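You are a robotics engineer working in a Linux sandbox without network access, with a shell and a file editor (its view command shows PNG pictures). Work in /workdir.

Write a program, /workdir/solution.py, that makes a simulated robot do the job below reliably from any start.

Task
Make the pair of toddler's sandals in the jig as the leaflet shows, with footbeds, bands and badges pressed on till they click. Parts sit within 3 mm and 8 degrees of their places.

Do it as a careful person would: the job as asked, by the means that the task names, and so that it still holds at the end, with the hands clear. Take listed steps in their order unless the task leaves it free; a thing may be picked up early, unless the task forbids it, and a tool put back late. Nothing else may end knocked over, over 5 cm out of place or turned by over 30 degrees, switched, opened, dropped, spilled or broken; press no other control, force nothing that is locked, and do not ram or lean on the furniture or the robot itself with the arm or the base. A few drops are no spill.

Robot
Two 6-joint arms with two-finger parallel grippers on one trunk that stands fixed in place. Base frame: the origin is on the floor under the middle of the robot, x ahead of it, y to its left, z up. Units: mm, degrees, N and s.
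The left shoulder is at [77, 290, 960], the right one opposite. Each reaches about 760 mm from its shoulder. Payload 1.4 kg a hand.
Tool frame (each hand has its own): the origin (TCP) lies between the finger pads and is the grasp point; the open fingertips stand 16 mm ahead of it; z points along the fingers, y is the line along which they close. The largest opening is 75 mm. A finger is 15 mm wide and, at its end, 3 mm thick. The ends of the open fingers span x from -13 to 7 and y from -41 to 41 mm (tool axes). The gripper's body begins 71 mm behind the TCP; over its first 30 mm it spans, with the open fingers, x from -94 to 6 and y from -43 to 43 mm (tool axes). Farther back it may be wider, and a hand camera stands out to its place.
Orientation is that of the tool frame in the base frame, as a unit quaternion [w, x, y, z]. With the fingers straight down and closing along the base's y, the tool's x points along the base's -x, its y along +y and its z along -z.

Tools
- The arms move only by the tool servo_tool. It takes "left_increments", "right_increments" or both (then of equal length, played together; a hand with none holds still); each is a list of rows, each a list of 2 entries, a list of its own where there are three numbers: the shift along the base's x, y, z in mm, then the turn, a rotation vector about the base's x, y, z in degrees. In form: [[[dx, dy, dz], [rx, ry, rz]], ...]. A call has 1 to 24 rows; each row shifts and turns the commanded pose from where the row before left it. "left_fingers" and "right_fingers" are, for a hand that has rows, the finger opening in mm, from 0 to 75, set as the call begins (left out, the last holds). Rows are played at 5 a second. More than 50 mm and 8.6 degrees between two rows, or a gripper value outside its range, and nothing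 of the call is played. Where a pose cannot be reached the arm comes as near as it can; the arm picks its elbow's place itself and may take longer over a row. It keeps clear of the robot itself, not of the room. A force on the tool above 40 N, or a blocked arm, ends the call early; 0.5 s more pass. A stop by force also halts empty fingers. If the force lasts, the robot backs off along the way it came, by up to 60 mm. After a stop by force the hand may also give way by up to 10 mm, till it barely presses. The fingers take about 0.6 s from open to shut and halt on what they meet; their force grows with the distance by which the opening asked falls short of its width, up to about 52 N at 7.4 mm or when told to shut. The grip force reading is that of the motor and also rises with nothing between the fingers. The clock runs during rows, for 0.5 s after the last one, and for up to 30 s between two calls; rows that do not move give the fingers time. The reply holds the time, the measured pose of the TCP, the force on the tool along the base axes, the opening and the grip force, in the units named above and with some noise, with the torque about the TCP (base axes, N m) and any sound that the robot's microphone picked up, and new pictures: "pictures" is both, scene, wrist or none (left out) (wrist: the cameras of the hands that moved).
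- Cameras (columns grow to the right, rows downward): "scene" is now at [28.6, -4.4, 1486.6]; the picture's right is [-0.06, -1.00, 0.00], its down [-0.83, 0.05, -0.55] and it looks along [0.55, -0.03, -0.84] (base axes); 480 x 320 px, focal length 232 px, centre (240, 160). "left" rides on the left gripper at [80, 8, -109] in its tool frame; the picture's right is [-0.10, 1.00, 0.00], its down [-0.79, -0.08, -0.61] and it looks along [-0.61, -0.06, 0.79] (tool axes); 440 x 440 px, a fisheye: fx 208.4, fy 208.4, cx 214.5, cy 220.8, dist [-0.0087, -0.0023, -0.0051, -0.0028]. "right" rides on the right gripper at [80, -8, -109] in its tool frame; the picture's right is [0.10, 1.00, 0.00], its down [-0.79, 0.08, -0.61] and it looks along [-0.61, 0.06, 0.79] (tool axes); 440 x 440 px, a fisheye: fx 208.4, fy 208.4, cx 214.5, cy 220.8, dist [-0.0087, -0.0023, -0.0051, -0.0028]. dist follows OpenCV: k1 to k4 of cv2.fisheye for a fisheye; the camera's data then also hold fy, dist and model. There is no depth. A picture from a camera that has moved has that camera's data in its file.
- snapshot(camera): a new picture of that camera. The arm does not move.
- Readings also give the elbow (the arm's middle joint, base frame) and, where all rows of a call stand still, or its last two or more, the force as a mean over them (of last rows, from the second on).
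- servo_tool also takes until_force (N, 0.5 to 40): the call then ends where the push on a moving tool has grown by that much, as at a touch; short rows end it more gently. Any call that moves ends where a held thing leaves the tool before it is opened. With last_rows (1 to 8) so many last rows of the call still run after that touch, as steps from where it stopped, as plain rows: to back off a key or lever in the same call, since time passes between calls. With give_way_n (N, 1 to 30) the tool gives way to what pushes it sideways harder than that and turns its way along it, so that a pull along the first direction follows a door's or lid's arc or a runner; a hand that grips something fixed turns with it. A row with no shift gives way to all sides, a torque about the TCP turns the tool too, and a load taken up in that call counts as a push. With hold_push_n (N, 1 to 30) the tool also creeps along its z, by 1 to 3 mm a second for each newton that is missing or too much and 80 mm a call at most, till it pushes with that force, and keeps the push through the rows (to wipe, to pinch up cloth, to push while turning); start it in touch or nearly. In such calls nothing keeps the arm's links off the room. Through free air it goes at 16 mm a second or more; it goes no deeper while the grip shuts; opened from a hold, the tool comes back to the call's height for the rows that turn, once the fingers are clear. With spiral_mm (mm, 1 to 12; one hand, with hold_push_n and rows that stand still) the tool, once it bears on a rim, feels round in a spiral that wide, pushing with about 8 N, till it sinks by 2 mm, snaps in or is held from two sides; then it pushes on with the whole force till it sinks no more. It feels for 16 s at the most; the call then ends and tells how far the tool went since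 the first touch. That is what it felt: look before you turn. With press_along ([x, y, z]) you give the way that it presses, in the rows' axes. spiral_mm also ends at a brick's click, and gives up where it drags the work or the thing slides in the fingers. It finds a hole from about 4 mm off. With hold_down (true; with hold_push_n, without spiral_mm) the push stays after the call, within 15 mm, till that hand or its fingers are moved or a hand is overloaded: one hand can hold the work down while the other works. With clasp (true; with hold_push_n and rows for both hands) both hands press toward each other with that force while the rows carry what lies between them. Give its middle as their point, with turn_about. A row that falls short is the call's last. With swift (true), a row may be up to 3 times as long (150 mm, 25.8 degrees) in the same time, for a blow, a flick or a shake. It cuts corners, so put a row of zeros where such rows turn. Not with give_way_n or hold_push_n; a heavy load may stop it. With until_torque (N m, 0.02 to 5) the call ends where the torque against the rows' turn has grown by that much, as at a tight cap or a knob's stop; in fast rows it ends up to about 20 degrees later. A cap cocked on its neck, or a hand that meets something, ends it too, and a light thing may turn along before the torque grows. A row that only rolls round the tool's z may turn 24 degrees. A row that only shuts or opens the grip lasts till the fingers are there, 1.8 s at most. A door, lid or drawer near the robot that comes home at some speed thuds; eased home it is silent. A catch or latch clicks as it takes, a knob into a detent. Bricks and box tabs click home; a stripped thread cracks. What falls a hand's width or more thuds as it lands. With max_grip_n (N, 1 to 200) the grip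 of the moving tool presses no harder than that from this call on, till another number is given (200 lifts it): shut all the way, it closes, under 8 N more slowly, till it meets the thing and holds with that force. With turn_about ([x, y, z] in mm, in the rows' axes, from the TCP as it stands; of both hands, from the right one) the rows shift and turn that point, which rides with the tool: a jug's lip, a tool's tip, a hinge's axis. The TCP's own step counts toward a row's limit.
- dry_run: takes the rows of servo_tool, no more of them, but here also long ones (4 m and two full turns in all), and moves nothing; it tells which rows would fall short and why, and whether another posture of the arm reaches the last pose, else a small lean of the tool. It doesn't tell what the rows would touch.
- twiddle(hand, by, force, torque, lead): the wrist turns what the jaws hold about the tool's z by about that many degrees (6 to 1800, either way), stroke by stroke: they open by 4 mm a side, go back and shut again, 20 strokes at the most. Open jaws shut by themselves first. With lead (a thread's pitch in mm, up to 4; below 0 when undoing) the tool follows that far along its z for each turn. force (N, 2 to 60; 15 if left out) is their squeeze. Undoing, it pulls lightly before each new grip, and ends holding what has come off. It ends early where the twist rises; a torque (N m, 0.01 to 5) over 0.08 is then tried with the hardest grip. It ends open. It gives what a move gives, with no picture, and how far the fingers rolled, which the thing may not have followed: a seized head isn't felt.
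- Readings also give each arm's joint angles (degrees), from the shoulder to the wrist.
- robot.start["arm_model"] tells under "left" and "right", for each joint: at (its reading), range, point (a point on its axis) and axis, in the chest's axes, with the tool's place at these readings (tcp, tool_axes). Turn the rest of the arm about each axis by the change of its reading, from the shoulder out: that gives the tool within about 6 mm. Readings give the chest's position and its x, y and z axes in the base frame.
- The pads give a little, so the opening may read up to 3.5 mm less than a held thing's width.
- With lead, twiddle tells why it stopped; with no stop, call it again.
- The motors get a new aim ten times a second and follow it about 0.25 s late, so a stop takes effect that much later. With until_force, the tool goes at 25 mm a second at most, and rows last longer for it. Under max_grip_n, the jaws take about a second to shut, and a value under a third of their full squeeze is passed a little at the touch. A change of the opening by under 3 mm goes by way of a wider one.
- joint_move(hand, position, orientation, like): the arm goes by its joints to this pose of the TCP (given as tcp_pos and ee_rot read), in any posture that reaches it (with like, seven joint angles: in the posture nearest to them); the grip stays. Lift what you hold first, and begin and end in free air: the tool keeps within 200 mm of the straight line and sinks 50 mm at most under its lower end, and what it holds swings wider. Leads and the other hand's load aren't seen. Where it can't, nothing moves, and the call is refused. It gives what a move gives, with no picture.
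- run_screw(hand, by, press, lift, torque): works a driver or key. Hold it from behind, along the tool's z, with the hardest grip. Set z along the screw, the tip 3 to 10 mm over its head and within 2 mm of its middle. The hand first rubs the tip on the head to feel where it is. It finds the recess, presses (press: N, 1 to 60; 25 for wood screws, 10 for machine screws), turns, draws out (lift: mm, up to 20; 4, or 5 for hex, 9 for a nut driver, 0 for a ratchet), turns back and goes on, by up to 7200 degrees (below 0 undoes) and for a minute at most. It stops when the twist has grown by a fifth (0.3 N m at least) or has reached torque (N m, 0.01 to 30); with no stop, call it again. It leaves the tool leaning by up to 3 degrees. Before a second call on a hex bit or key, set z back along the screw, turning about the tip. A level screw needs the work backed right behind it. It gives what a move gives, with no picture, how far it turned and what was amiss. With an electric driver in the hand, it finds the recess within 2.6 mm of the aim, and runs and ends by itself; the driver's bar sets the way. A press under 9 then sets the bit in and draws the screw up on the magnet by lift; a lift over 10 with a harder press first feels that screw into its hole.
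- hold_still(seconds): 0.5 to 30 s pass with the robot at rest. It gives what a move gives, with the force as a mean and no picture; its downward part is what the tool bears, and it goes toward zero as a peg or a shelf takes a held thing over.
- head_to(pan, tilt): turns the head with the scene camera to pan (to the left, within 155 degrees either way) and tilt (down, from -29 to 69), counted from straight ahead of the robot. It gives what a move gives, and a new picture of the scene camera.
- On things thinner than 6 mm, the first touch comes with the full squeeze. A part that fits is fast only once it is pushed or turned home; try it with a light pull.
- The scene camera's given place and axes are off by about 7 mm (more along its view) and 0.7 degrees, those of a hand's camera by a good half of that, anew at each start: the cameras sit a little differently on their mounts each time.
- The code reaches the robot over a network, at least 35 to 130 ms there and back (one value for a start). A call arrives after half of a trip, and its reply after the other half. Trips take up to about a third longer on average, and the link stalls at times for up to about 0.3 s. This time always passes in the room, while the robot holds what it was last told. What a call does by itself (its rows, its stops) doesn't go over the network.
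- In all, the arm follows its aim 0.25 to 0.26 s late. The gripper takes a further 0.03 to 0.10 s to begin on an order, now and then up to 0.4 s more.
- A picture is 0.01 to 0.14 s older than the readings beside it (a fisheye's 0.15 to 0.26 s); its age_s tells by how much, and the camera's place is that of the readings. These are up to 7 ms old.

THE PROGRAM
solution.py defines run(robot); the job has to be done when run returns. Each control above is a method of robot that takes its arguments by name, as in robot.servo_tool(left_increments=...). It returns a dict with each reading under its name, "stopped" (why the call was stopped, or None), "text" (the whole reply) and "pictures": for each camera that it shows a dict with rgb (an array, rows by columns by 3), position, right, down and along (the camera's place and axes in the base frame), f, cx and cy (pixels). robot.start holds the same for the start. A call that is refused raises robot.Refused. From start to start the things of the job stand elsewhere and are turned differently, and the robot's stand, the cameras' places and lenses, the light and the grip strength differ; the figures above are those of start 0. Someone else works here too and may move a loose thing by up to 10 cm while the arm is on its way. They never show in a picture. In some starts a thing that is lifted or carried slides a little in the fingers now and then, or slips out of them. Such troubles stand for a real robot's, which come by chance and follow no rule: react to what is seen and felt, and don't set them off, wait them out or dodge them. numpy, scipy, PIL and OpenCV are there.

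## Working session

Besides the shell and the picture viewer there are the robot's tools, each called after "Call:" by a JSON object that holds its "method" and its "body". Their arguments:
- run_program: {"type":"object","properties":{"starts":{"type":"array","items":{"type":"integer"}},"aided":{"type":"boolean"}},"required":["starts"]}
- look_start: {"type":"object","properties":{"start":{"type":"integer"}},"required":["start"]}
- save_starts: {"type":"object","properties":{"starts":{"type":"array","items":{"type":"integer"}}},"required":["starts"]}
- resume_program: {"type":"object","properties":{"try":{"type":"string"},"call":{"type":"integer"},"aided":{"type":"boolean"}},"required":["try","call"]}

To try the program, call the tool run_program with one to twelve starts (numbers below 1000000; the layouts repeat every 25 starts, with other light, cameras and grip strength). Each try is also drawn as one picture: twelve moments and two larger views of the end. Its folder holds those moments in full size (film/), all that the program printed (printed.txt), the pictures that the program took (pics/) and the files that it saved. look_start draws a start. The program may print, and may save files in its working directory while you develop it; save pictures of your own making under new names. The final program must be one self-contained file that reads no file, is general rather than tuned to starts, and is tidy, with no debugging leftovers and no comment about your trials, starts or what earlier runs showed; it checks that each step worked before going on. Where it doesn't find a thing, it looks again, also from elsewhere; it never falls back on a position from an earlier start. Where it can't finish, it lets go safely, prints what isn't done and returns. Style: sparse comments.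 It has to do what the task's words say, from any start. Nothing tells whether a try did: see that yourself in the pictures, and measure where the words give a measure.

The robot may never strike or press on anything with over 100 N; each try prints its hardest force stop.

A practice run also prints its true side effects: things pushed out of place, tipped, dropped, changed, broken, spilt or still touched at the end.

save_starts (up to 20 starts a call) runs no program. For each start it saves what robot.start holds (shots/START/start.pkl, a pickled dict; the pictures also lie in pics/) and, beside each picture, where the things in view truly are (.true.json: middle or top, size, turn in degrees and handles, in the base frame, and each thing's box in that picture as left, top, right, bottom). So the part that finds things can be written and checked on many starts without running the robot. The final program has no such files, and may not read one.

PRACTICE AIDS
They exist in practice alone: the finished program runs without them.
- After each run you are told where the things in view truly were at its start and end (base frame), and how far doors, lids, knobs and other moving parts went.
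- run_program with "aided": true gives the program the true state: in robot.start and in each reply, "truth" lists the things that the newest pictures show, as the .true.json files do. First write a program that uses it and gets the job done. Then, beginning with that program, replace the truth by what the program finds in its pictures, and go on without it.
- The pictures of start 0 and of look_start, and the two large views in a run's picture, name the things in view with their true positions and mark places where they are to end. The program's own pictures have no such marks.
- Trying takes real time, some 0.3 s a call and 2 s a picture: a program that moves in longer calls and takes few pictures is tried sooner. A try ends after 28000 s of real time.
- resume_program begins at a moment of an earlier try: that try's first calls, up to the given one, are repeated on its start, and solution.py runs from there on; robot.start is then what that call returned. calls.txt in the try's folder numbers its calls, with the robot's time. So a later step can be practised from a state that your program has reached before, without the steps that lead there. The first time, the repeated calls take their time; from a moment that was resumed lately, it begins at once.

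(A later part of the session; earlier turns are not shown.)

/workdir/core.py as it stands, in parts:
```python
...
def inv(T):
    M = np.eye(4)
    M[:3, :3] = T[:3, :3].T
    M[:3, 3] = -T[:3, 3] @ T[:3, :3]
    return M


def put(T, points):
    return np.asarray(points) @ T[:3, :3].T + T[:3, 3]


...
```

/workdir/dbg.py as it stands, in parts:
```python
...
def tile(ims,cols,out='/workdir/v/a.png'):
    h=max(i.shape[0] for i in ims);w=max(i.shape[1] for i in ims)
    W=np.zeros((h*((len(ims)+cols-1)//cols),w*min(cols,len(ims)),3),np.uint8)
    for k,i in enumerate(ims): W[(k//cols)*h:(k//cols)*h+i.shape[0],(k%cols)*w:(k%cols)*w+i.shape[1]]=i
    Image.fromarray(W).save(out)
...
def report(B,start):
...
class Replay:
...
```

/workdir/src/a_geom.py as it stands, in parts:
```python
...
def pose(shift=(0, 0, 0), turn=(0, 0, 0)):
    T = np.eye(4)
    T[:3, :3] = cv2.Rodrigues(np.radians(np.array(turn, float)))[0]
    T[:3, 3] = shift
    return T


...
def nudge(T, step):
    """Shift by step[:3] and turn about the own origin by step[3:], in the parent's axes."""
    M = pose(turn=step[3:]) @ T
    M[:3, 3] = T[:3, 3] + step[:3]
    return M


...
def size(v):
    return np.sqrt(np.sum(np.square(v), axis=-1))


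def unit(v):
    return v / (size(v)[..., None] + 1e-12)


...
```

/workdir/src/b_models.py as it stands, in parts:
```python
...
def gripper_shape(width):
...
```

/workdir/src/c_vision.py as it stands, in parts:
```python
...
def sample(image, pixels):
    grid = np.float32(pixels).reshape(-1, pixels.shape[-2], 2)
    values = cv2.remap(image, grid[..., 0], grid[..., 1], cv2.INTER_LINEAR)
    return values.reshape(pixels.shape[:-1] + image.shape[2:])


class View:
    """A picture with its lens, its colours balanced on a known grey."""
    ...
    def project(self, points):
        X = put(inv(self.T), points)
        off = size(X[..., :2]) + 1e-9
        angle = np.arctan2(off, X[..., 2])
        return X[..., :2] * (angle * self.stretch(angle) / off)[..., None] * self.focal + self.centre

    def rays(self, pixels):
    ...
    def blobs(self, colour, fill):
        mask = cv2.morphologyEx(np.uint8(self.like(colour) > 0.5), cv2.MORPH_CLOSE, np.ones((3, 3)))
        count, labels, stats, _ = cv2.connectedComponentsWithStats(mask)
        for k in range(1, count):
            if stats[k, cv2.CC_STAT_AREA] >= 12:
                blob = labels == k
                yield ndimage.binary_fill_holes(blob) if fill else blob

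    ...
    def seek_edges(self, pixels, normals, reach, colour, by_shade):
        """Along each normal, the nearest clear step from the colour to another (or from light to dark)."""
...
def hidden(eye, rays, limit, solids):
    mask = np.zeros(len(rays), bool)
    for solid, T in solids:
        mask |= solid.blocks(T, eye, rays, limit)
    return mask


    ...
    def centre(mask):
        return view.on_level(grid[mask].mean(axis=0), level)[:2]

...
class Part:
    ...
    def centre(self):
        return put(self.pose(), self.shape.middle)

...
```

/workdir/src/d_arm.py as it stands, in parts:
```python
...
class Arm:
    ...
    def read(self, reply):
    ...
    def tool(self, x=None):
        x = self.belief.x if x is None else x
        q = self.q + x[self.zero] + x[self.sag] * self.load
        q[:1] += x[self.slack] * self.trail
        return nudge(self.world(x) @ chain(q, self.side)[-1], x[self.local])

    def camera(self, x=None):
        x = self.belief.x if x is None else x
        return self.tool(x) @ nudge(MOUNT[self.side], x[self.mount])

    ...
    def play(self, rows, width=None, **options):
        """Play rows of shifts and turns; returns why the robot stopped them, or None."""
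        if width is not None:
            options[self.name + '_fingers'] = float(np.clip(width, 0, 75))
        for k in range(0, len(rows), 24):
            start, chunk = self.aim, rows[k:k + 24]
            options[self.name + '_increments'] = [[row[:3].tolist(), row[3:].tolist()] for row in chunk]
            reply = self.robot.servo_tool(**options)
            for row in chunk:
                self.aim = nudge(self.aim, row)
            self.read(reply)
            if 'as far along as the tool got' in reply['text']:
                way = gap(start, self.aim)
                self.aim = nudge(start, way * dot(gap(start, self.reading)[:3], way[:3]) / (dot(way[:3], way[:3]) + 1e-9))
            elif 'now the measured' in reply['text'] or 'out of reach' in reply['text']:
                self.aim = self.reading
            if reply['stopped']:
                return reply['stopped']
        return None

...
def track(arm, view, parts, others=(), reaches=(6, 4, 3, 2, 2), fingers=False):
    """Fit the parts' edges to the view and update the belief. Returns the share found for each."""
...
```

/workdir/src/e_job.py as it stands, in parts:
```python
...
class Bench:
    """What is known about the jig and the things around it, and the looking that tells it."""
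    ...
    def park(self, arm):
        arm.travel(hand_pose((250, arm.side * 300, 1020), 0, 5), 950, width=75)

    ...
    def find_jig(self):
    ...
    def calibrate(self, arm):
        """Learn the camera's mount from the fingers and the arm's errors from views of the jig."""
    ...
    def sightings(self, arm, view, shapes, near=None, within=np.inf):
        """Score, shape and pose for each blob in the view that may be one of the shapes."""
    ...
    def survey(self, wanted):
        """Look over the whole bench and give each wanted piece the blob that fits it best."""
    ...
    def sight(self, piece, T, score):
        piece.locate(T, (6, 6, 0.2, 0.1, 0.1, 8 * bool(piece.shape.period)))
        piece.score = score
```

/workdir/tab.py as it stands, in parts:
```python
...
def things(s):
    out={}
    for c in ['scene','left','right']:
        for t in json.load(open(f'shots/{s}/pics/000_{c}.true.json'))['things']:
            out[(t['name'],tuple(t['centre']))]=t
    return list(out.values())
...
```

```bash
cd /workdir && cat tab.py mont.py t10.py; ls runs runs/009_start4 runs/009_start4/pics | head -120; ls v
```

```text
import json,pickle,glob,numpy as np
import sys
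def things(s):
    out={}
    for c in ['scene','left','right']:
        for t in json.load(open(f'shots/{s}/pics/000_{c}.true.json'))['things']:
            out[(t['name'],tuple(t['centre']))]=t
    return list(out.values())
if __name__=='__main__':
    for s in list(range(27))+[50]:
        T=things(s)
        ab={'left sandal sole':'LS','right sandal sole':'RS','heel cushion':'hc','squeaker':'sq','light module':'lm','left sandal footbed':'LF','right sandal footbed':'RF','orange low sandal band':'OL','teal high sandal band':'TH','teal low sandal band':'TL','orange high sandal band':'OH','yellow star badge':'YS','purple flower badge':'PF'}
        print(s,len(T),' '.join(f"{ab.get(t['name'],t['name'])}({t['centre'][0]:.0f},{t['centre'][1]:.0f},{t['yaw']:.0f})" for t in T), set(t['foot_top_z'][0] for t in T), set(t['tilt'] for t in T))
import sys
from PIL import Image
def mont(files,out,cols=3,scale=1.0,rot=True,crop=None):
    ims=[]
    for f in files:
        im=Image.open(f).convert('RGB')
        if crop: im=im.crop(crop)
        if rot and 'scene' not in f and 'film' not in f: im=im.rotate(180)
        ims.append(im.resize((int(im.width*scale),int(im.height*scale)),Image.LANCZOS))
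    w=max(i.width for i in ims);h=max(i.height for i in ims)
    W=Image.new('RGB',(w*min(cols,len(ims)),h*((len(ims)+cols-1)//cols)))
    for k,i in enumerate(ims): W.paste(i,((k%cols)*w,(k//cols)*h))
    W.save(out)
if __name__=='__main__':
    mont(sys.argv[3:],'v/a.png',int(sys.argv[1]),float(sys.argv[2]))
from dbg import *
import json
ims=[]
for s,jy in ((0,-50),(1,250),(5,0),(9,-100),(13,-50),(2,50)):
    S=pickle.load(open(f'shots/{s}/start.pkl','rb'));B=Bench(Fake(S))
    from tab import things
    T={t['name']:t['centre'] for t in things(s)};J=at(T['yellow star badge'][0]+176,jy,740);B.set_jig(J)
    a=B.arms[0];v=View(S['pictures']['left']);track(a,v,[],reaches=(12,10,8,6,4,3,2,2),fingers=True);track(a,v,B.fixed[:1],reaches=(20,14,10,6,4,3))
    X,Y=np.meshgrid(np.arange(700,-100,-2.),np.arange(jy+800,jy+200,-2.),indexing='ij')
    im=np.uint8(np.clip(sample(v.image,v.project(np.dstack([X,Y,0*X]))),0,255));im[((Y-jy)%100==0)&(X%10<4)]=(255,0,0);ims.append(im)
tile(ims,6)
runs:
002_start1
004_start2
005_start2
006_start2
007_start2
008_start4
009_start4

runs/009_start4:
calls.txt
film
film.png
log.pkl
pics
printed.txt
solution.py

runs/009_start4/pics:
000_left.json
000_left.png
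000_right.json
000_right.png
000_scene.json
000_scene.png
004_scene.json
004_scene.png
006_right.json
006_right.png
009_right.json
009_right.png
011_right.json
011_right.png
015_right.json
015_right.png
018_right.json
018_right.png
022_right.json
022_right.png
027_left.json
027_left.png
029_left.json
029_left.png
032_left.json
032_left.png
034_left.json
034_left.png
036_left.json
036_left.png
039_left.json
039_left.png
041_left.json
041_left.png
044_left.json
044_left.png
046_left.json
046_left.png
049_left.json
049_left.png
053_right.json
053_right.png
056_right.json
056_right.png
058_right.json
058_right.png
061_right.json
061_right.png
065_left.json
065_left.png
067_left.json
067_left.png
070_left.json
070_left.png
072_left.json
072_left.png
075_left.json
075_left.png
079_left.json
079_left.png
081_left.json
081_left.png
084_left.json
084_left.png
086_left.json
086_left.png
089_left.json
089_left.png
093_left.json
093_left.png
095_left.json
095_left.png
097_left.json
097_left.png
100_left.json
100_left.png
102_left.json
102_left.png
106_left.json
106_left.png
108_left.json
108_left.png
110_left.json
110_left.png
113_left.json
113_left.png
115_left.json
115_left.png
119_left.json
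119_left.png
121_left.json
121_left.png
123_left.json
123_left.png
126_left.json
126_left.png
128_left.json
128_left.png
130_left.json
130_left.png
134_left.json
a.png
b.png
```

View /workdir/start0/pics/000_scene.png

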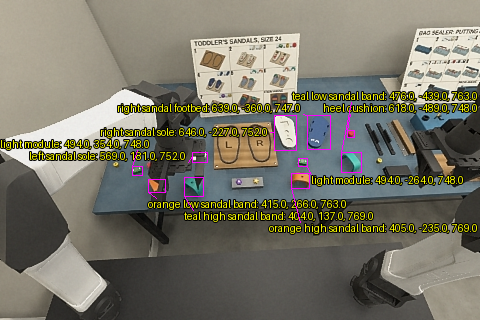

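```bash
cd /workdir && cat > t11.py <<'E'
from dbg import *
L=pickle.load(open('runs/009_start4/log.pkl','rb'))
for i,(n,k,r) in enumerate(L):
    if 'tag' in r: print(i,r['tag'],r['left_tcp_pos'])
def crop(i,k=2):
    im=L[i][2]['pictures']['left']['rgb'][::-1,::-1]
    return cv2.resize(np.ascontiguousarray(im[140:340,120:320]),None,fx=k,fy=k,interpolation=cv2.INTER_CUBIC)
import sys
I=[i for i,(n,k,r) in enumerate(L) if r.get('tag','').endswith(sys.argv[1])]
tile([crop(i) for i in I],4)
E
python3 t11.py 'band'; python3 tab.py | sed -n 5p
```

```text
4 16 LS(496,248,-89) hc(488,502,16) sq(438,518,-66) lm(604,354,117) RS(421,-128,-95) hc(585,-405,-98) sq(624,-341,-93) lm(339,-208,179) LF(484,373,-92) OL(338,287,158) TH(305,419,-136) YS(315,19,-90) RF(508,-241,-93) TL(329,-349,6) OH(509,-409,-47) PF(315,80,-90) {740.0, 751.0} {0}Traceback (most recent call last):
  File "/workdir/t11.py", line 4, in <module>
    if 'tag' in r: print(i,r['tag'],r['left_tcp_pos'])
                                    ~^^^^^^^^^^^^^^^^
KeyError: 'left_tcp_pos'
```

View /workdir/v/a.png

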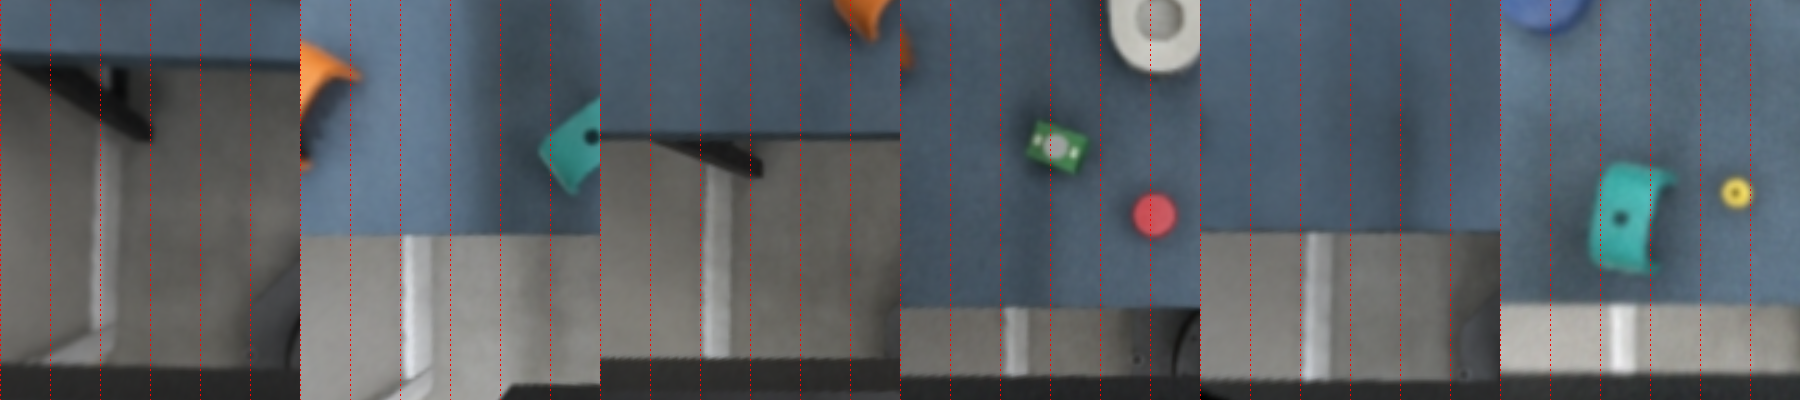

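```bash
cd /workdir && sed -i "s/,r\['left_tcp_pos'\])/)/" t11.py && python3 t11.py 'band' | tr '\n' ';'
```

```text
51 left low band;53 left low band;55 left low band;57 left low band;59 left low band;62 left low band;64 left low band;66 left low band;68 left low band;70 left low band;73 left high band;75 left high band;77 left high band;79 left high band;81 left high band;84 left high band;86 left high band;88 left high band;90 left high band;92 left high band;95 left star badge;97 left star badge;99 left star badge;101 left star badge;103 left star badge;105 left star badge;108 right flower badge;110 right flower badge;112 right flower badge;114 right flower badge;116 right flower badge;119 right flower badge;121 right flower badge;123 right flower badge;125 right flower badge;127 right flower badge;
```

View /workdir/v/a.png

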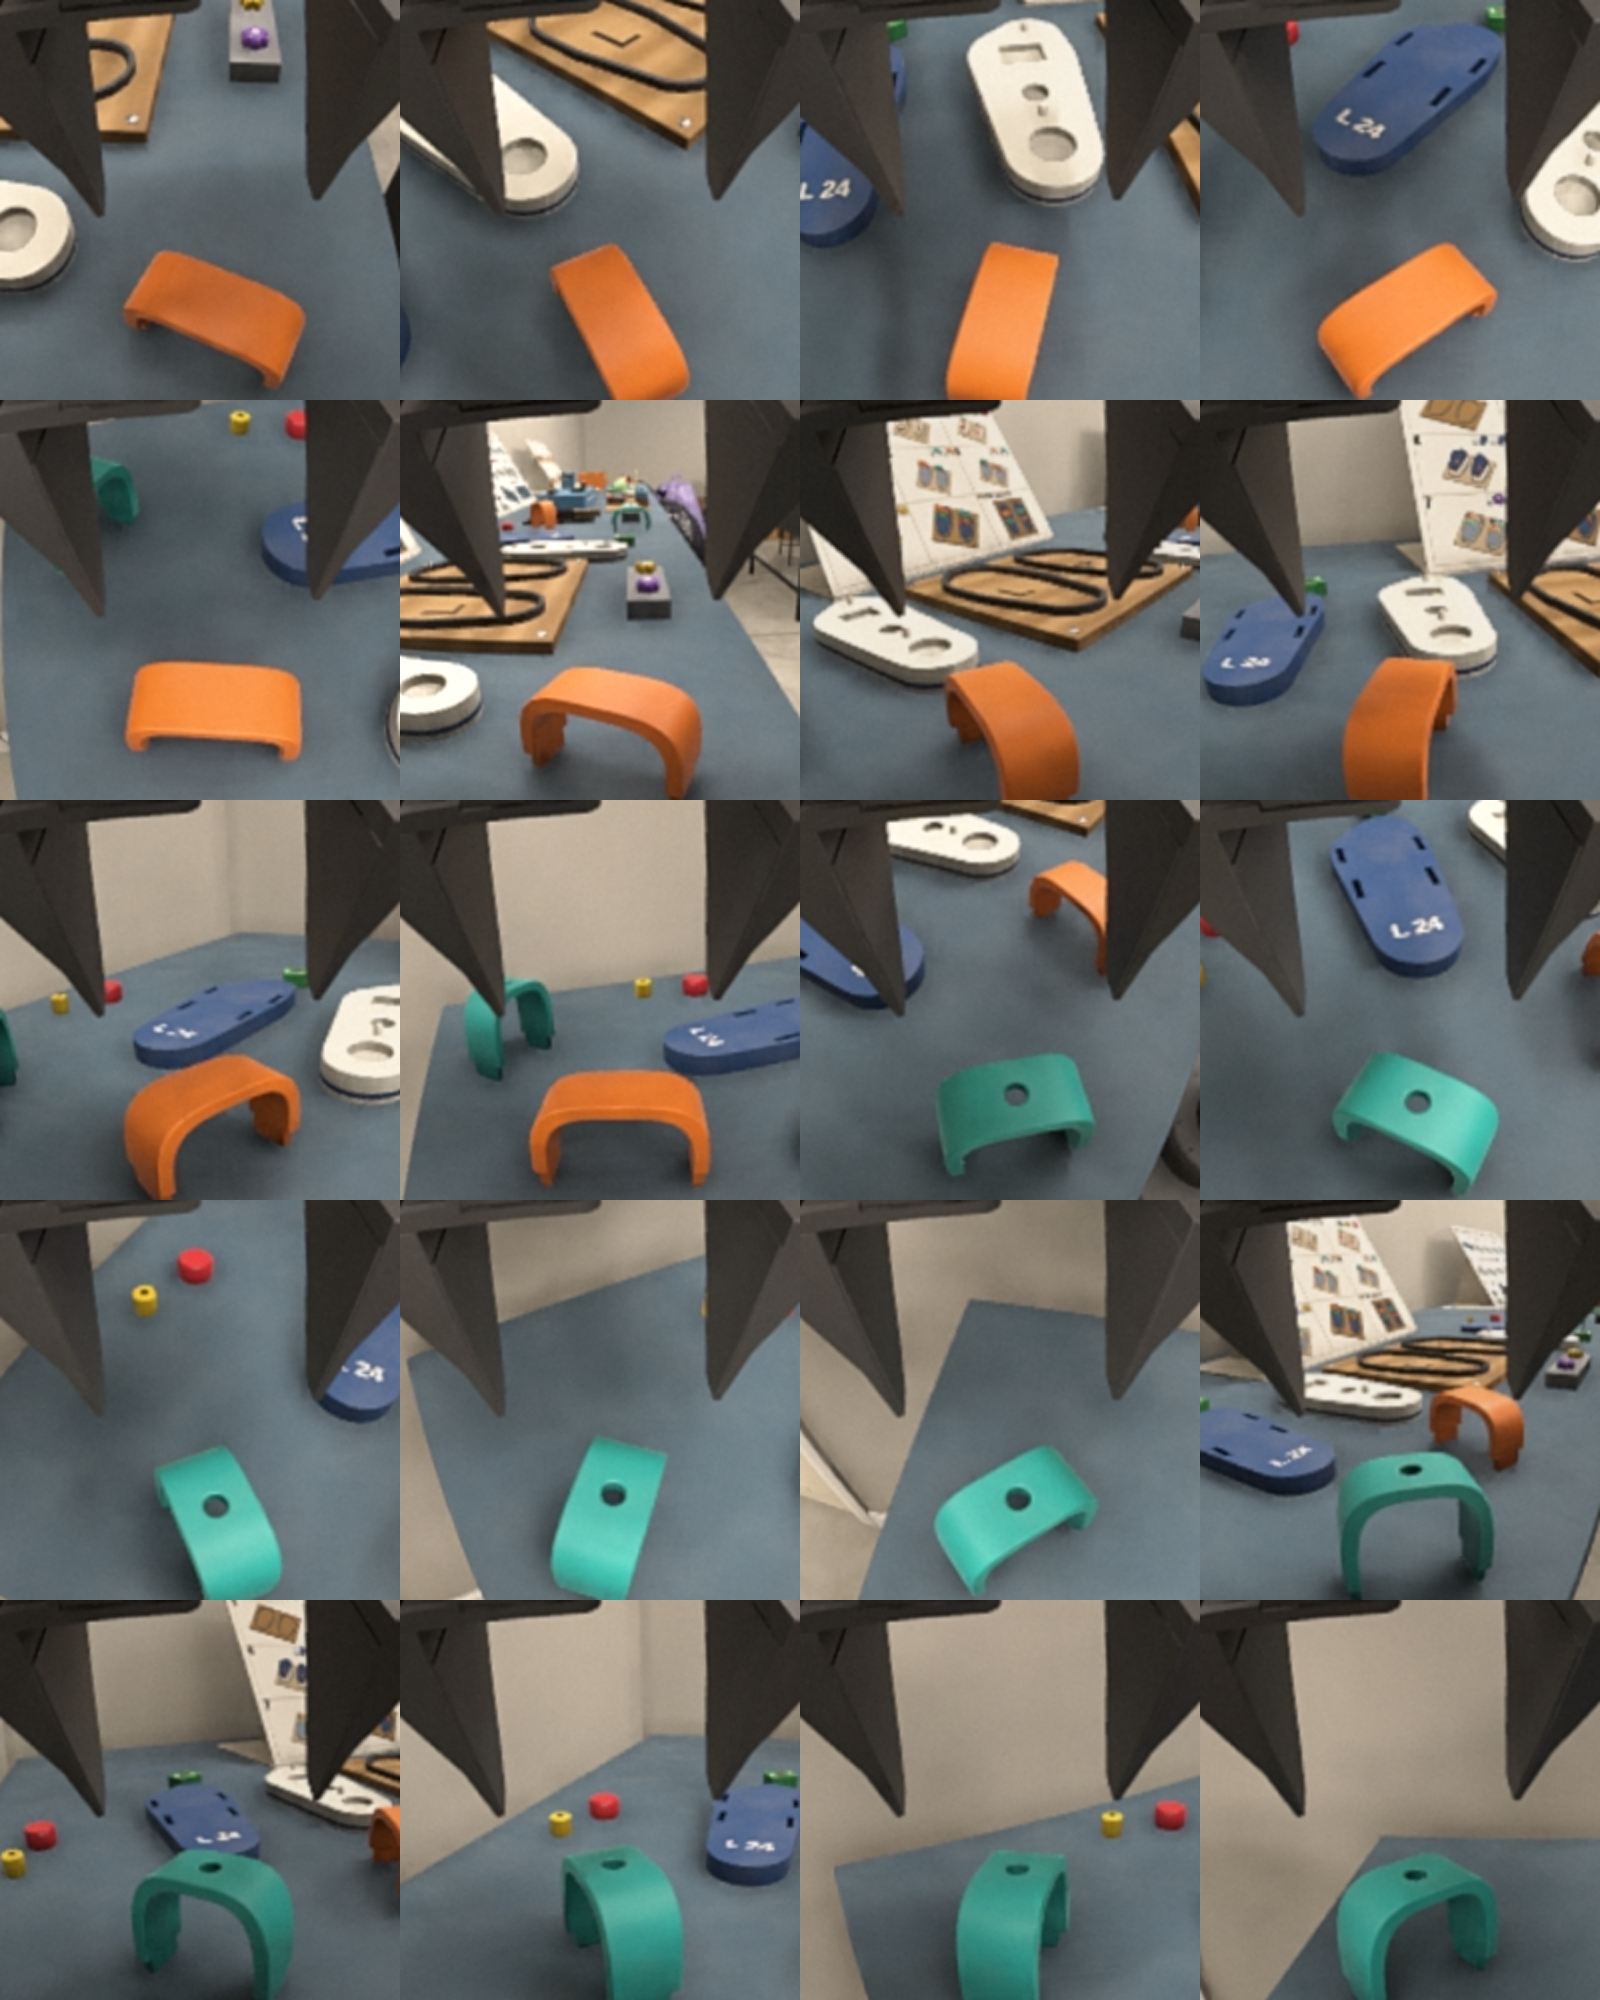

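```bash
cd /workdir && cat > t11.py <<'E'
from dbg import *
L=pickle.load(open('runs/009_start4/log.pkl','rb'))
def crop(i,k=3):
    im=L[i][2]['pictures']['left']['rgb'][::-1,::-1]
    return cv2.resize(np.ascontiguousarray(im[210:340,150:300]),None,fx=k,fy=k,interpolation=cv2.INTER_CUBIC)
import sys
I=[i for i,(n,k,r) in enumerate(L) if r.get('tag','').endswith(sys.argv[1])]
tile([crop(i) for i in I],4)
E
python3 t11.py 'flower badge'
```

```text
(no output)
```

View /workdir/v/a.png

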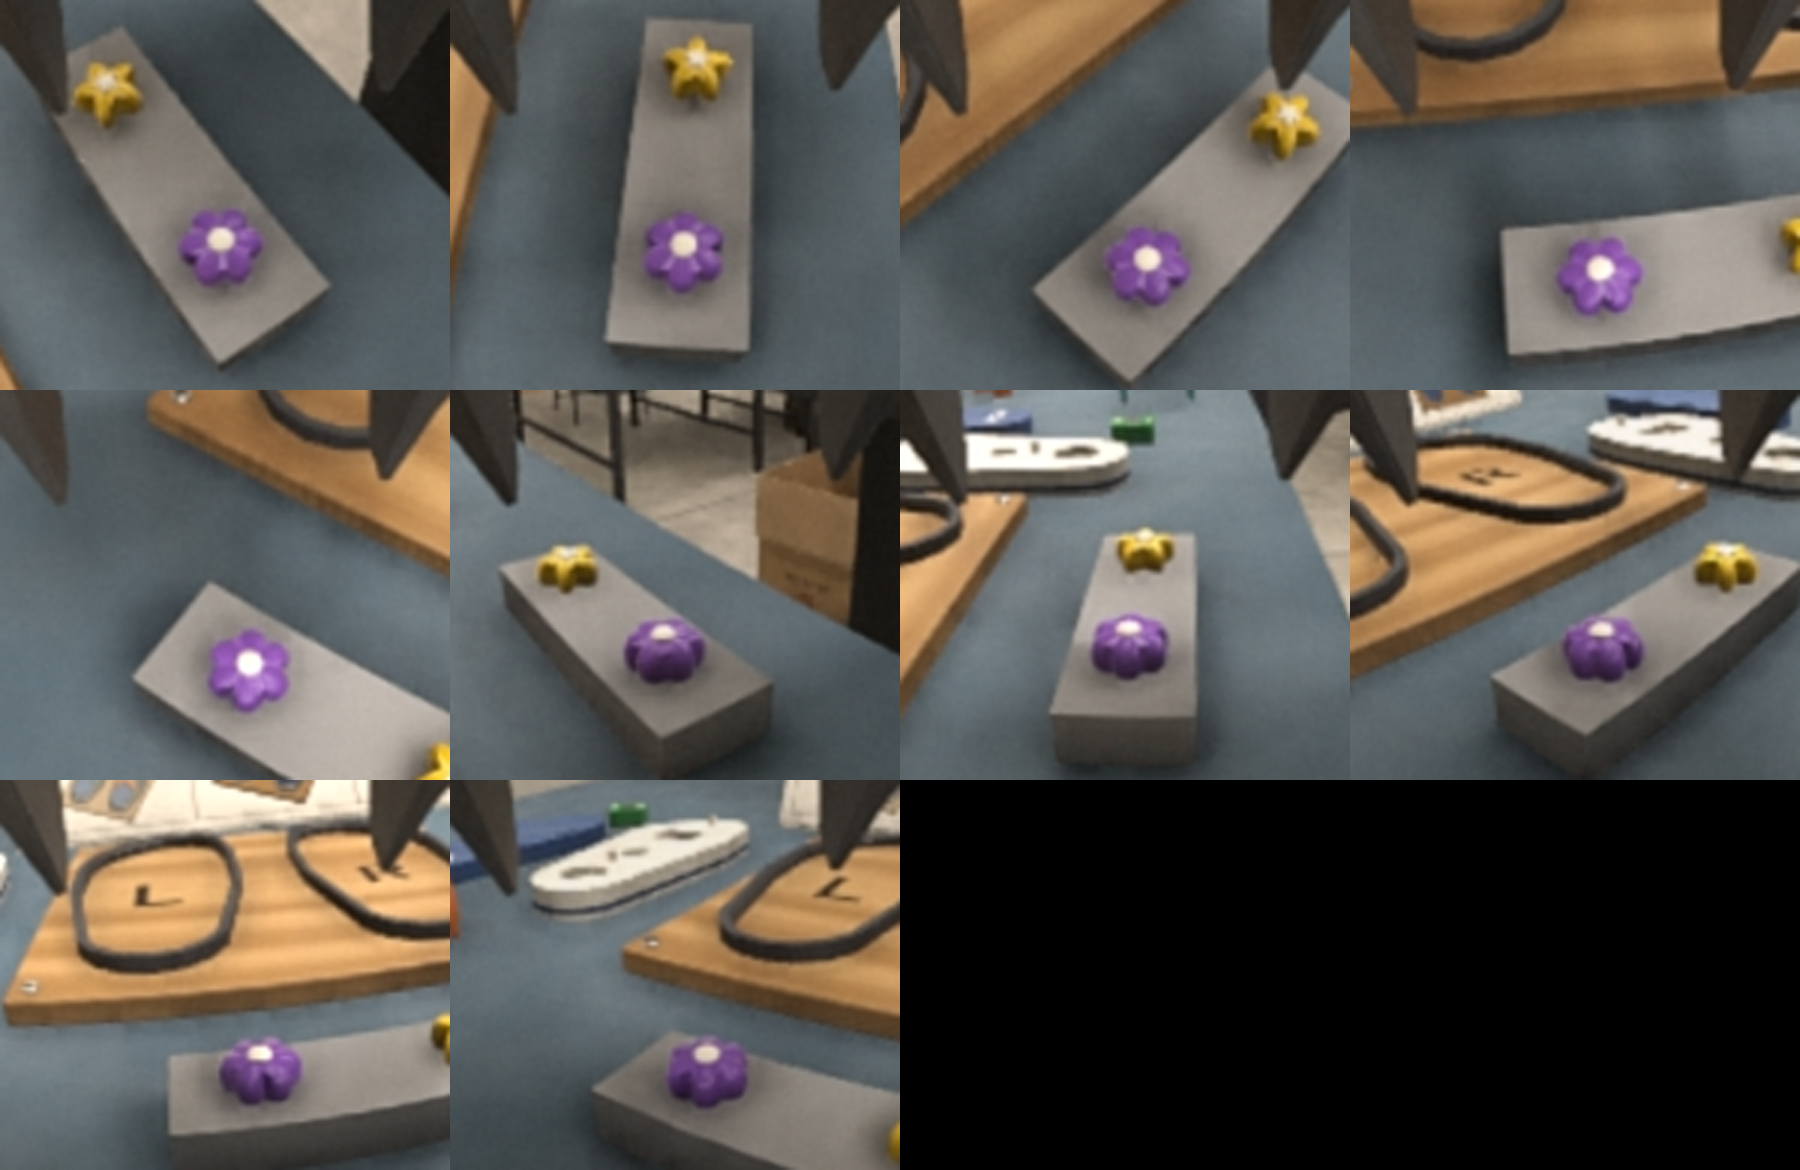

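```bash
cd /workdir && cat > t11.py <<'E'
from dbg import *
L=pickle.load(open('runs/009_start4/log.pkl','rb'))
def crop(i,k=5):
    im=L[i][2]['pictures']['left']['rgb'][::-1,::-1]
    return cv2.resize(np.ascontiguousarray(im[255:365,165:285]),None,fx=k,fy=k,interpolation=cv2.INTER_CUBIC)
tile([crop(i) for i in (62,68,70,84,86,92)],3)
E
python3 t11.py
```

```text
(no output)
```

View /workdir/v/a.png

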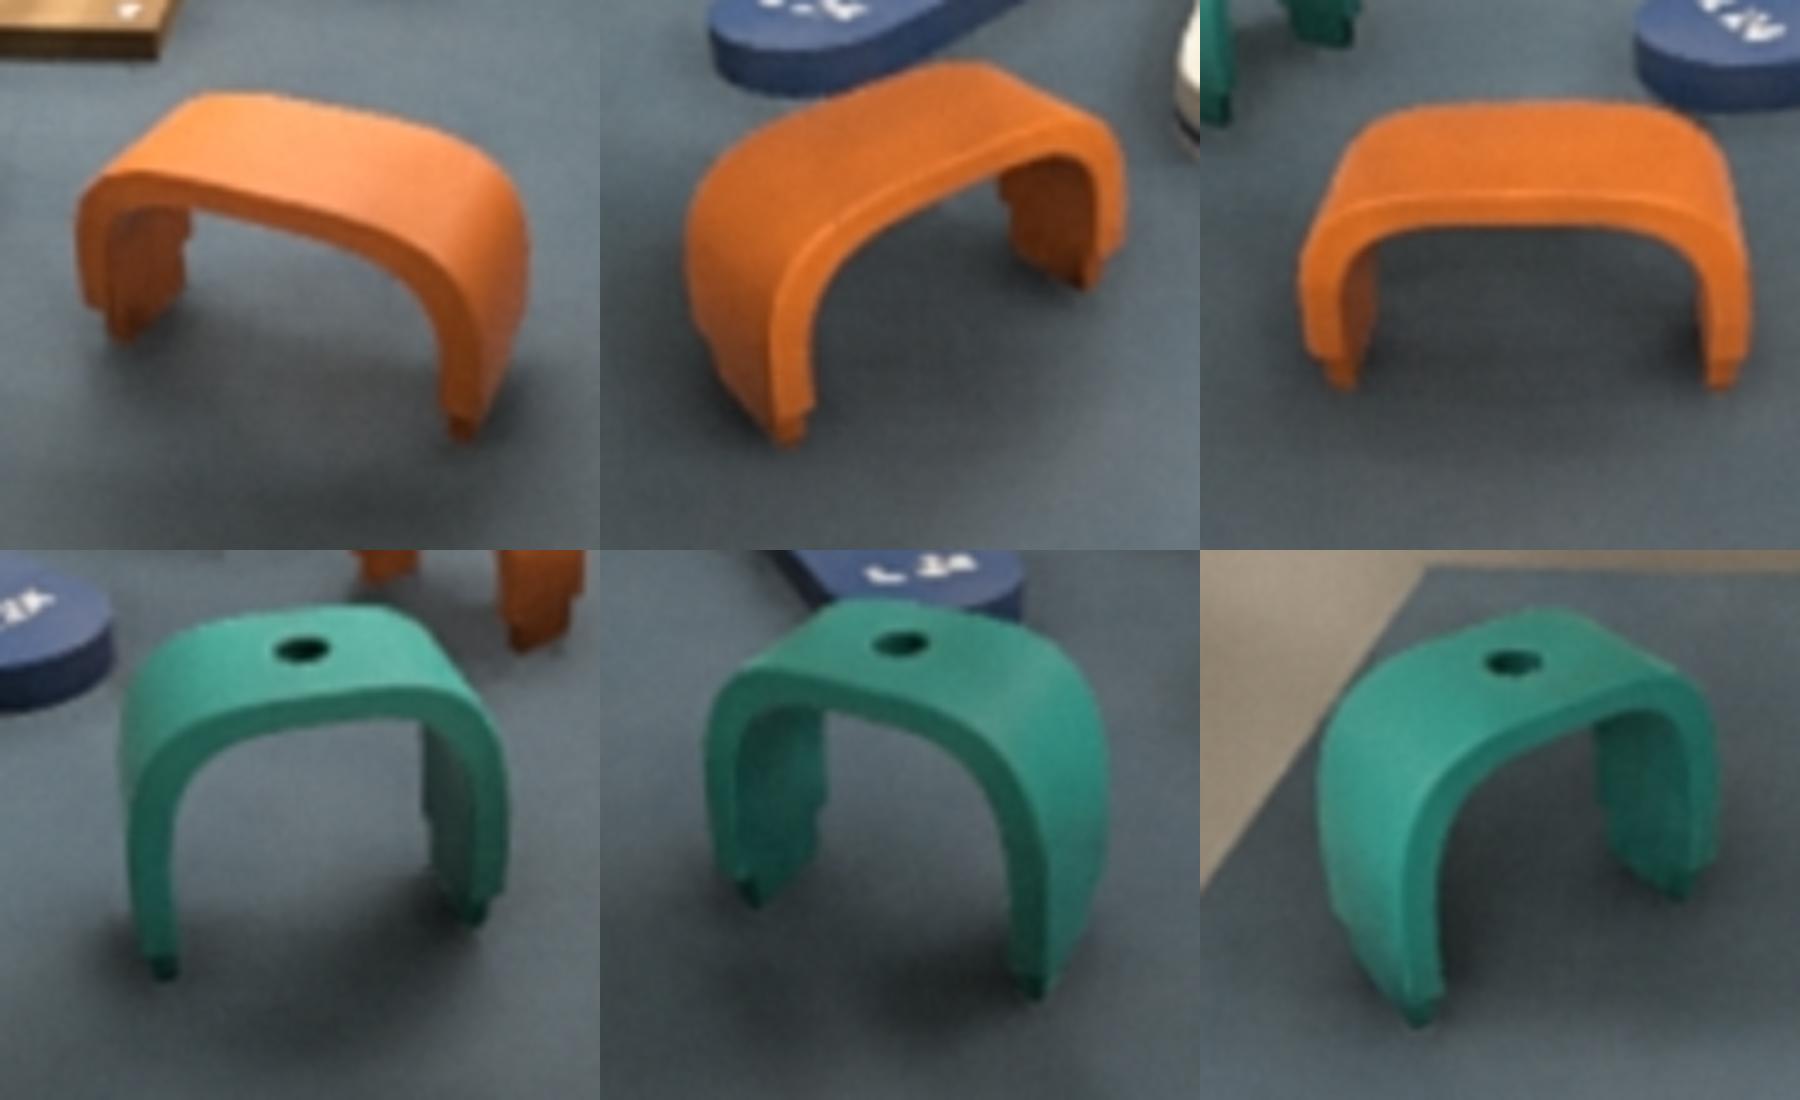

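```bash
cd /workdir && cat > t12.py <<'E'
from dbg import *
L=pickle.load(open('runs/009_start4/log.pkl','rb'))
r=Replay(L);B=Bench(r)
for a in B.arms:B.park(a)
B.find_jig()
for a in B.arms[::-1]:B.calibrate(a)
B.survey(B.pieces);report(B,4)
a=B.arms[0];out={}
for i in range(r.i+1,len(L)):
    n,k,o=L[i]
    if n=='servo_tool':a.read(o)
    elif 'tag' in o:
        p=[p for p in B.pieces if p.name==o['tag']][0]
        v=View(o['pictures']['left'],a.grey);v.T=a.camera()
        s=B.sightings(a,v,[p.shape],p.centre(),40)
        if s and p.name not in out:B.sight(p,s[0][2],s[0][0])
        sh=track(a,v,[p]+B.fixed[:1],reaches=(10,8,6,4,3,2))
        print(i,p.name,s[0][0] if s else None,list(sh.values()),p.centre())
        out.setdefault(p.name,[]).append((i,v.T,p.pose(),a.tool()))
pickle.dump((out,a.grey),open('close.pkl','wb'))
E
time python3 t12.py
```

```text
left sole            0.92 [-2.18  7.15 -3.5 ] 0.0
right sole           0.95 [ 3.64 -0.69 -3.5 ] 0.0
left light module    0.87 [-3.12  7.84  0.  ] -3.0
left squeaker        0.83 [-6.51 11.78  0.  ] 0.0
left heel cushion    0.93 [-7.41 11.28  0.  ] 0.0
right light module   0.64 [ 3.44 -2.08  0.  ] 1.0
right squeaker       0.74 [ 2.36 -0.42  0.  ] 0.0
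right heel cushion   0.88 [ 3.81 -0.91  0.  ] 0.0
left footbed         0.97 [ 0.9   0.64 -0.5 ] 0.0
right footbed        0.96 [ 3.27 -1.8  -0.5 ] 2.0
left low band        0.87 [-2.09 -0.99 -0.5 ] 1.0
right low band       0.88 [ 4.13 -4.07 -0.5 ] 1.0
left high band       0.92 [-5.14  7.35 -0.5 ] -2.0
right high band      0.86 [-35.93  11.03  -0.5 ] 50.0
left star badge      0.82 [115.43 486.18  -1.5 ] 32.0
right flower badge   0.87 [ 1.05  0.39 -1.5 ] -146.0
51 left low band 0.8783068783068783 [np.float64(0.9400523271648046), np.float64(0.9326477480063718)] [345.93 290.43 762.44]
53 left low band 0.9090909090909091 [np.float64(0.9483446766222108), np.float64(1.0)] [345.72 290.28 762.45]
55 left low band 0.9073569482288828 [np.float64(0.9759498009699239), np.float64(0.7873563704828662)] [345.42 290.19 762.44]
57 left low band 0.9115281501340483 [np.float64(0.9700777570932608), np.float64(0.8083783922819752)] [345.54 289.81 762.43]
59 left low band 0.9224376731301939 [np.float64(0.9879329324244116), np.float64(0.9999999999999997)] [345.59 289.51 762.39]
62 left low band 0.5969696969696969 [np.float64(0.8096551741411364), np.float64(0.7399466331934251)] [345.54 289.32 762.42]
64 left low band 0.9142857142857143 [np.float64(0.985204604229178), np.float64(0.7088916073877506)] [345.57 289.31 762.44]
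66 left low band 0.935656836461126 [np.float64(0.894227606010859), np.float64(0.7018352377915688)] [345.64 289.42 762.46]
68 left low band 0.9014084507042254 [np.float64(0.9735514246866962), np.float64(0.6035532408508462)] [345.65 289.6  762.48]
70 left low band 0.8951048951048951 [np.float64(0.9597477925137835), None] [345.68 289.58 762.47]
73 left high band 0.925531914893617 [np.float64(0.9157326628786336), None] [314.19 421.9  768.39]
75 left high band 0.9216710182767625 [np.float64(0.7359121997703063), np.float64(1.0)] [313.47 422.59 768.34]
77 left high band 0.935064935064935 [np.float64(0.8980721557127872), np.float64(0.7574457212909544)] [313.18 422.64 768.3 ]
79 left high band 0.9336870026525199 [np.float64(0.9999999999999998), None] [313.29 422.7  768.29]
81 left high band 0.9259259259259259 [np.float64(0.8720084430119364), None] [313.16 422.66 768.29]
84 left high band None [np.float64(0.8728385850827585), np.float64(0.2555007956118066)] [313.48 422.46 768.29]
86 left high band 0.9560723514211886 [np.float64(0.909398019074113), np.float64(0.4787399251154275)] [313.79 422.55 768.32]
88 left high band 0.9748283752860412 [np.float64(0.8485435894580382), np.float64(0.6835023495555241)] [313.81 422.64 768.32]
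90 left high band 0.9681093394077449 [np.float64(0.8729784027770343), None] [313.7  422.6  768.33]
92 left high band 0.9633251833740831 [np.float64(0.8869575201271345), None] [313.54 422.61 768.33]
95 left star badge 0.7163814180929096 [np.float64(0.321635411306914), None] [445.5  522.51 757.5 ]
97 left star badge 0.7293233082706767 [np.float64(0.3869405795936368), np.float64(0.6283189246201066)] [445.33 522.13 757.5 ]
99 left star badge 0.778021978021978 [np.float64(0.21909519464675348), np.float64(0.40195122671580297)] [444.92 522.5  757.43]
101 left star badge 0.7648514851485149 [np.float64(0.377661780137116), None] [444.49 522.34 757.39]
103 left star badge 0.7635869565217391 [np.float64(0.24267270643439318), None] [444.6  522.15 757.37]
105 left star badge 0.7688172043010753 [np.float64(0.359956191571031), None] [444.91 521.9  757.33]
108 right flower badge 0.8450704225352113 [np.float64(0.9871226205625577), np.float64(0.5293858277100177)] [322.32  82.34 757.52]
110 right flower badge 0.8461538461538461 [np.float64(0.8683417689947306), np.float64(0.8661720425636213)] [322.76  82.49 757.57]
112 right flower badge 0.8341880341880342 [np.float64(0.8678841458378542), np.float64(0.992000001484735)] [323.01  82.55 757.63]
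114 right flower badge 0.8336134453781513 [np.float64(0.9954717513913558), np.float64(1.0)] [323.12  82.63 757.67]
116 right flower badge 0.842809364548495 [np.float64(0.9155384576256347), np.float64(0.9236401254082993)] [323.17  82.69 757.71]
119 right flower badge 0.7645788336933045 [np.float64(0.5565990454608548), np.float64(0.5518107963844237)] [323.16  82.64 757.75]
121 right flower badge 0.8632286995515696 [np.float64(0.5830211170631538), np.float64(0.6803364192238127)] [323.17  82.44 757.82]
123 right flower badge 0.788135593220339 [np.float64(0.5701480478588992), np.float64(0.6556111348649447)] [323.19  82.59 757.84]
125 right flower badge 0.8523908523908524 [np.float64(0.5922028995355111), np.float64(0.6542865120640768)] [323.18  82.54 757.88]
127 right flower badge 0.8442307692307692 [np.float64(0.44605471208194886), np.float64(0.7097005887138836)] [323.2   82.54 757.94]
real	0m27.020s
user	0m33.913s
sys	0m0.166s
```

```bash
cd /workdir && cat > t13.py <<'E'
from dbg import *
from scipy.optimize import least_squares
L=pickle.load(open('runs/009_start4/log.pkl','rb'));out,grey=pickle.load(open('close.pkl','rb'))
def contour(v,colour,c,fill=False):
    u=v.project(c);best=None
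    for b in v.blobs(colour,fill):
        d=size(np.argwhere(b)[:,::-1]-u).min()
        if best is None or d<best[0]:best=(d,b)
    b=best[1];cs,_=cv2.findContours(np.uint8(b),cv2.RETR_LIST,cv2.CHAIN_APPROX_NONE);P=np.vstack([c[:,0] for c in cs]).astype(float)
    g=cv2.GaussianBlur(np.float32(b),(0,0),1.5);gy,gx=np.gradient(g);n=-unit(np.c_[sample(gx,P),sample(gy,P)])
    P=P+.5*n
    d,f=v.seek_edges(P,n,2,colour,np.zeros(len(P),bool))
    return (P+n*d[:,None])[f]
def sbox(p,h):
    q=np.abs(p)-h;return size(np.maximum(q,0))+np.minimum(q.max(-1),0)
def band_sdf(X,s):
    a,h,rise,pw,t,t2,rise2,pw2,w,tab,tw,tt,ty,e,hole=s
    x,y,z=np.abs(X[...,0]),np.abs(X[...,1]),X[...,2]
    def se(a,h,rise,pw):
        u,v=y/a+1e-9,np.maximum(z-(h-rise),0)/rise+1e-9
        f=(u**pw+v**pw)**(1/pw);g=np.hypot((u/f)**(pw-1)/a,(v/f)**(pw-1)/rise);return (f-1)/g
    d=np.maximum(se(a,h,rise,pw),-se(a-t,h-t2,rise2,pw2))
    q=np.stack([d+e,x-w+e],-1);d=size(np.maximum(q,0))+np.minimum(q.max(-1),0)-e
    d=np.maximum(d,tab-z)
    if hole>0.5:d=np.maximum(d,hole-np.hypot(x,y))
    return np.minimum(d,sbox(np.stack([x,y-ty,z-tab/2-1],-1),np.array([tw,tt,tab/2+1])))
def fit(name,colour,sdf,s0,sig,rad,mid,fill=False,T0=None,skip=()):
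    V=[]
    for i,Tc,Tp,Tt in out[name]:
        if i in skip:continue
        v=View(L[i][2]['pictures']['left'],grey);v.T=Tc;Tp=Tp if T0 is None else T0
        P=contour(v,colour,put(Tp,(0,0,mid)),fill);R=v.rays(P)
        R=R[~hidden(Tc[:3,3],R,np.inf,[(p,Tt) for p in gripper_shape(72)])]
        V.append((v,R,Tp@pose((0,0,mid))))
    s0=np.array(s0,float);sig=np.array(sig,float);n=len(s0)
    def one(k,s,d):
        v,R,Tp=V[k];M=pose((0,0,mid))@inv(nudge(Tp,d));e=put(M,v.T[:3,3]);r=R@M[:3,:3].T;D=size(e-(0,0,mid))
        t=D+np.linspace(-rad,rad,int(rad*2.5))[None,:]+0*r[:,:1];f=sdf(e+t[...,None]*r[:,None],s[:-1])
        t=t[np.arange(len(t)),f.argmin(1)][:,None]+np.linspace(-.8,.8,9);return sdf(e+t[...,None]*r[:,None],s[:-1]).min(1)-s[-1]
    x=np.r_[s0,np.zeros(6*len(V))];S=np.r_[sig,np.tile([1.5,1.5,.7,.5,.5,2],len(V))];x0=x.copy()
    for it in range(14):
        H=np.diag(1/S**2);b=(x0-x)/S**2;res=[]
        for k in range(len(V)):
            idx=np.r_[0:n,n+6*k:n+6*k+6];p=x[idx];r=one(k,p[:n],p[n:]);res.append(r)
            J=np.array([(one(k,q[:n],q[n:])-r)/.02 for q in p+.02*np.eye(n+6)]).T
            w=1/(1+(r/(.35 if it>4 else 1))**2)/.4**2
            H[np.ix_(idx,idx)]+=J.T@(J*w[:,None]);b[idx]-=J.T@(w*r)
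        x+=.8*np.linalg.solve(H,b)
    print(name,x[:n],'\n sd',np.sqrt(np.diag(np.linalg.inv(H)))[:n],'\n med',[round(np.median(np.abs(r)),2) for r in res]);print(x[n:].reshape(-1,6).mean(0),x[n:].reshape(-1,6).std(0))
if __name__=='__main__':
    sg=[.3,.4,8,1,1,1,8,1,.3,2,2,1,1,.5,.01,.3]
    fit('left low band','orange',band_sdf,[34.5,45,25,2.8,6,5,20,2.8,14,10,9.8,1.7,31,.5,0,0],sg,45,22)
    sg[-2]=1
    fit('left high band','teal',band_sdf,[30,57,25,2.8,6,5,20,2.8,14,10,9.8,1.7,26.5,.5,4,0],sg,45,28)
E
time python3 t13.py; grep -h -A8 -i '"name": ".*\(band\|badge\|footbed\|sole\)' shots/4/pics/000_scene.true.json | head -0; python3 -c "
from tab import things
for t in things(4):print(t)"
```

```text
left low band [34.68 45.24 29.37  3.3   6.15  5.27 25.06  3.11 14.11 10.29 10.28  2.06 31.37 -0.21  0.   -0.38] 
 sd [0.05 0.05 0.47 0.04 0.1  0.07 0.91 0.06 0.04 0.09 0.09 0.06 0.06 0.12 0.01 0.04] 
 med [np.float64(0.07), np.float64(0.09), np.float64(0.07), np.float64(0.09), np.float64(0.09), np.float64(0.14), np.float64(0.09), np.float64(0.11), np.float64(0.12), np.float64(0.08)]
[-0.11  0.02  0.11  0.11 -0.02  0.1 ] [0.14 0.33 0.47 0.39 0.27 0.33]
left high band [30.42 57.53 37.71  3.16  6.18  5.53 40.66  3.43 14.02 10.3  10.35  2.13 26.98 -0.36  4.05 -0.11] 
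 sd [0.04 0.05 0.55 0.03 0.08 0.08 1.37 0.07 0.03 0.1  0.08 0.06 0.05 0.46 0.08 0.03] 
 med [np.float64(0.1), np.float64(0.09), np.float64(0.1), np.float64(0.1), np.float64(0.08), np.float64(0.12), np.float64(0.1), np.float64(0.13), np.float64(0.09), np.float64(0.12)]
[ 0.22  0.24  0.04  0.14 -0.1  -0.07] [0.44 0.5  0.8  0.2  0.22 0.26]
{'name': 'left sandal sole', 'centre': [496.0, 248.0, 752.0], 'size': [78.0, 173.0, 25.0], 'yaw': -89.0, 'tilt': 0, 'foot_top_z': [740.0, 765.0], 'box': [389, 230, 422, 271]}
{'name': 'heel cushion', 'centre': [488.0, 502.0, 748.0], 'size': [26.0, 26.0, 16.0], 'yaw': 16.0, 'tilt': 0, 'foot_top_z': [740.0, 756.0], 'box': [429, 246, 434, 253]}
{'name': 'squeaker', 'centre': [438.0, 518.0, 748.0], 'size': [16.0, 16.0, 16.0], 'yaw': -66.0, 'tilt': 0, 'foot_top_z': [740.0, 756.0], 'box': [436, 238, 440, 243]}
{'name': 'light module', 'centre': [604.0, 354.0, 748.0], 'size': [30.0, 22.0, 16.0], 'yaw': 117.0, 'tilt': 0, 'foot_top_z': [740.0, 756.0], 'box': [399, 265, 407, 275]}
{'name': 'right sandal sole', 'centre': [421.0, -128.0, 752.0], 'size': [78.0, 173.0, 25.0], 'yaw': -95.0, 'tilt': 0, 'foot_top_z': [740.0, 765.0], 'box': [319, 187, 367, 254]}
{'name': 'heel cushion', 'centre': [585.0, -405.0, 748.0], 'size': [26.0, 26.0, 16.0], 'yaw': -98.0, 'tilt': 0, 'foot_top_z': [740.0, 756.0], 'box': [207, 265, 217, 273]}
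{'name': 'squeaker', 'centre': [624.0, -341.0, 748.0], 'size': [16.0, 16.0, 16.0], 'yaw': -93.0, 'tilt': 0, 'foot_top_z': [740.0, 756.0]}
{'name': 'light module', 'centre': [339.0, -208.0, 748.0], 'size': [30.0, 22.0, 16.0], 'yaw': 179.0, 'tilt': 0, 'foot_top_z': [740.0, 756.0], 'box': [320, 177, 339, 197]}
{'name': 'left sandal footbed', 'centre': [484.0, 373.0, 747.0], 'size': [78.0, 173.0, 14.0], 'yaw': -92.0, 'tilt': 0, 'foot_top_z': [740.0, 754.0], 'box': [406, 229, 434, 267]}
{'name': 'orange low sandal band', 'centre': [338.0, 287.0, 763.0], 'size': [69.0, 28.0, 45.0], 'yaw': 158.0, 'tilt': 0, 'foot_top_z': [740.0, 785.0], 'box': [426, 204, 442, 229]}
{'name': 'teal high sandal band', 'centre': [305.0, 419.0, 769.0], 'size': [60.0, 28.0, 57.0], 'yaw': -136.0, 'tilt': 0, 'foot_top_z': [740.0, 797.0]}
{'name': 'yellow star badge', 'centre': [315.0, 19.0, 759.0], 'size': [20.0, 21.0, 16.0], 'yaw': -90.0, 'tilt': 0, 'foot_top_z': [751.0, 767.0], 'box': [400, 193, 407, 203]}
{'name': 'right sandal footbed', 'centre': [508.0, -241.0, 747.0], 'size': [78.0, 173.0, 14.0], 'yaw': -93.0, 'tilt': 0, 'foot_top_z': [740.0, 754.0], 'box': [287, 217, 311, 242]}
{'name': 'teal low sandal band', 'centre': [329.0, -349.0, 763.0], 'size': [69.0, 28.0, 45.0], 'yaw': 6.0, 'tilt': 0, 'foot_top_z': [740.0, 785.0], 'box': [251, 149, 280, 194]}
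{'name': 'orange high sandal band', 'centre': [509.0, -409.0, 769.0], 'size': [60.0, 28.0, 57.0], 'yaw': -47.0, 'tilt': 0, 'foot_top_z': [740.0, 797.0], 'box': [199, 234, 230, 268]}
{'name': 'purple flower badge', 'centre': [315.0, 80.0, 759.0], 'size': [22.0, 20.0, 16.0], 'yaw': -90.0, 'tilt': 0, 'foot_top_z': [751.0, 767.0], 'box': [410, 198, 417, 206]}
real	0m34.884s
user	0m34.790s
sys	0m0.181s
```

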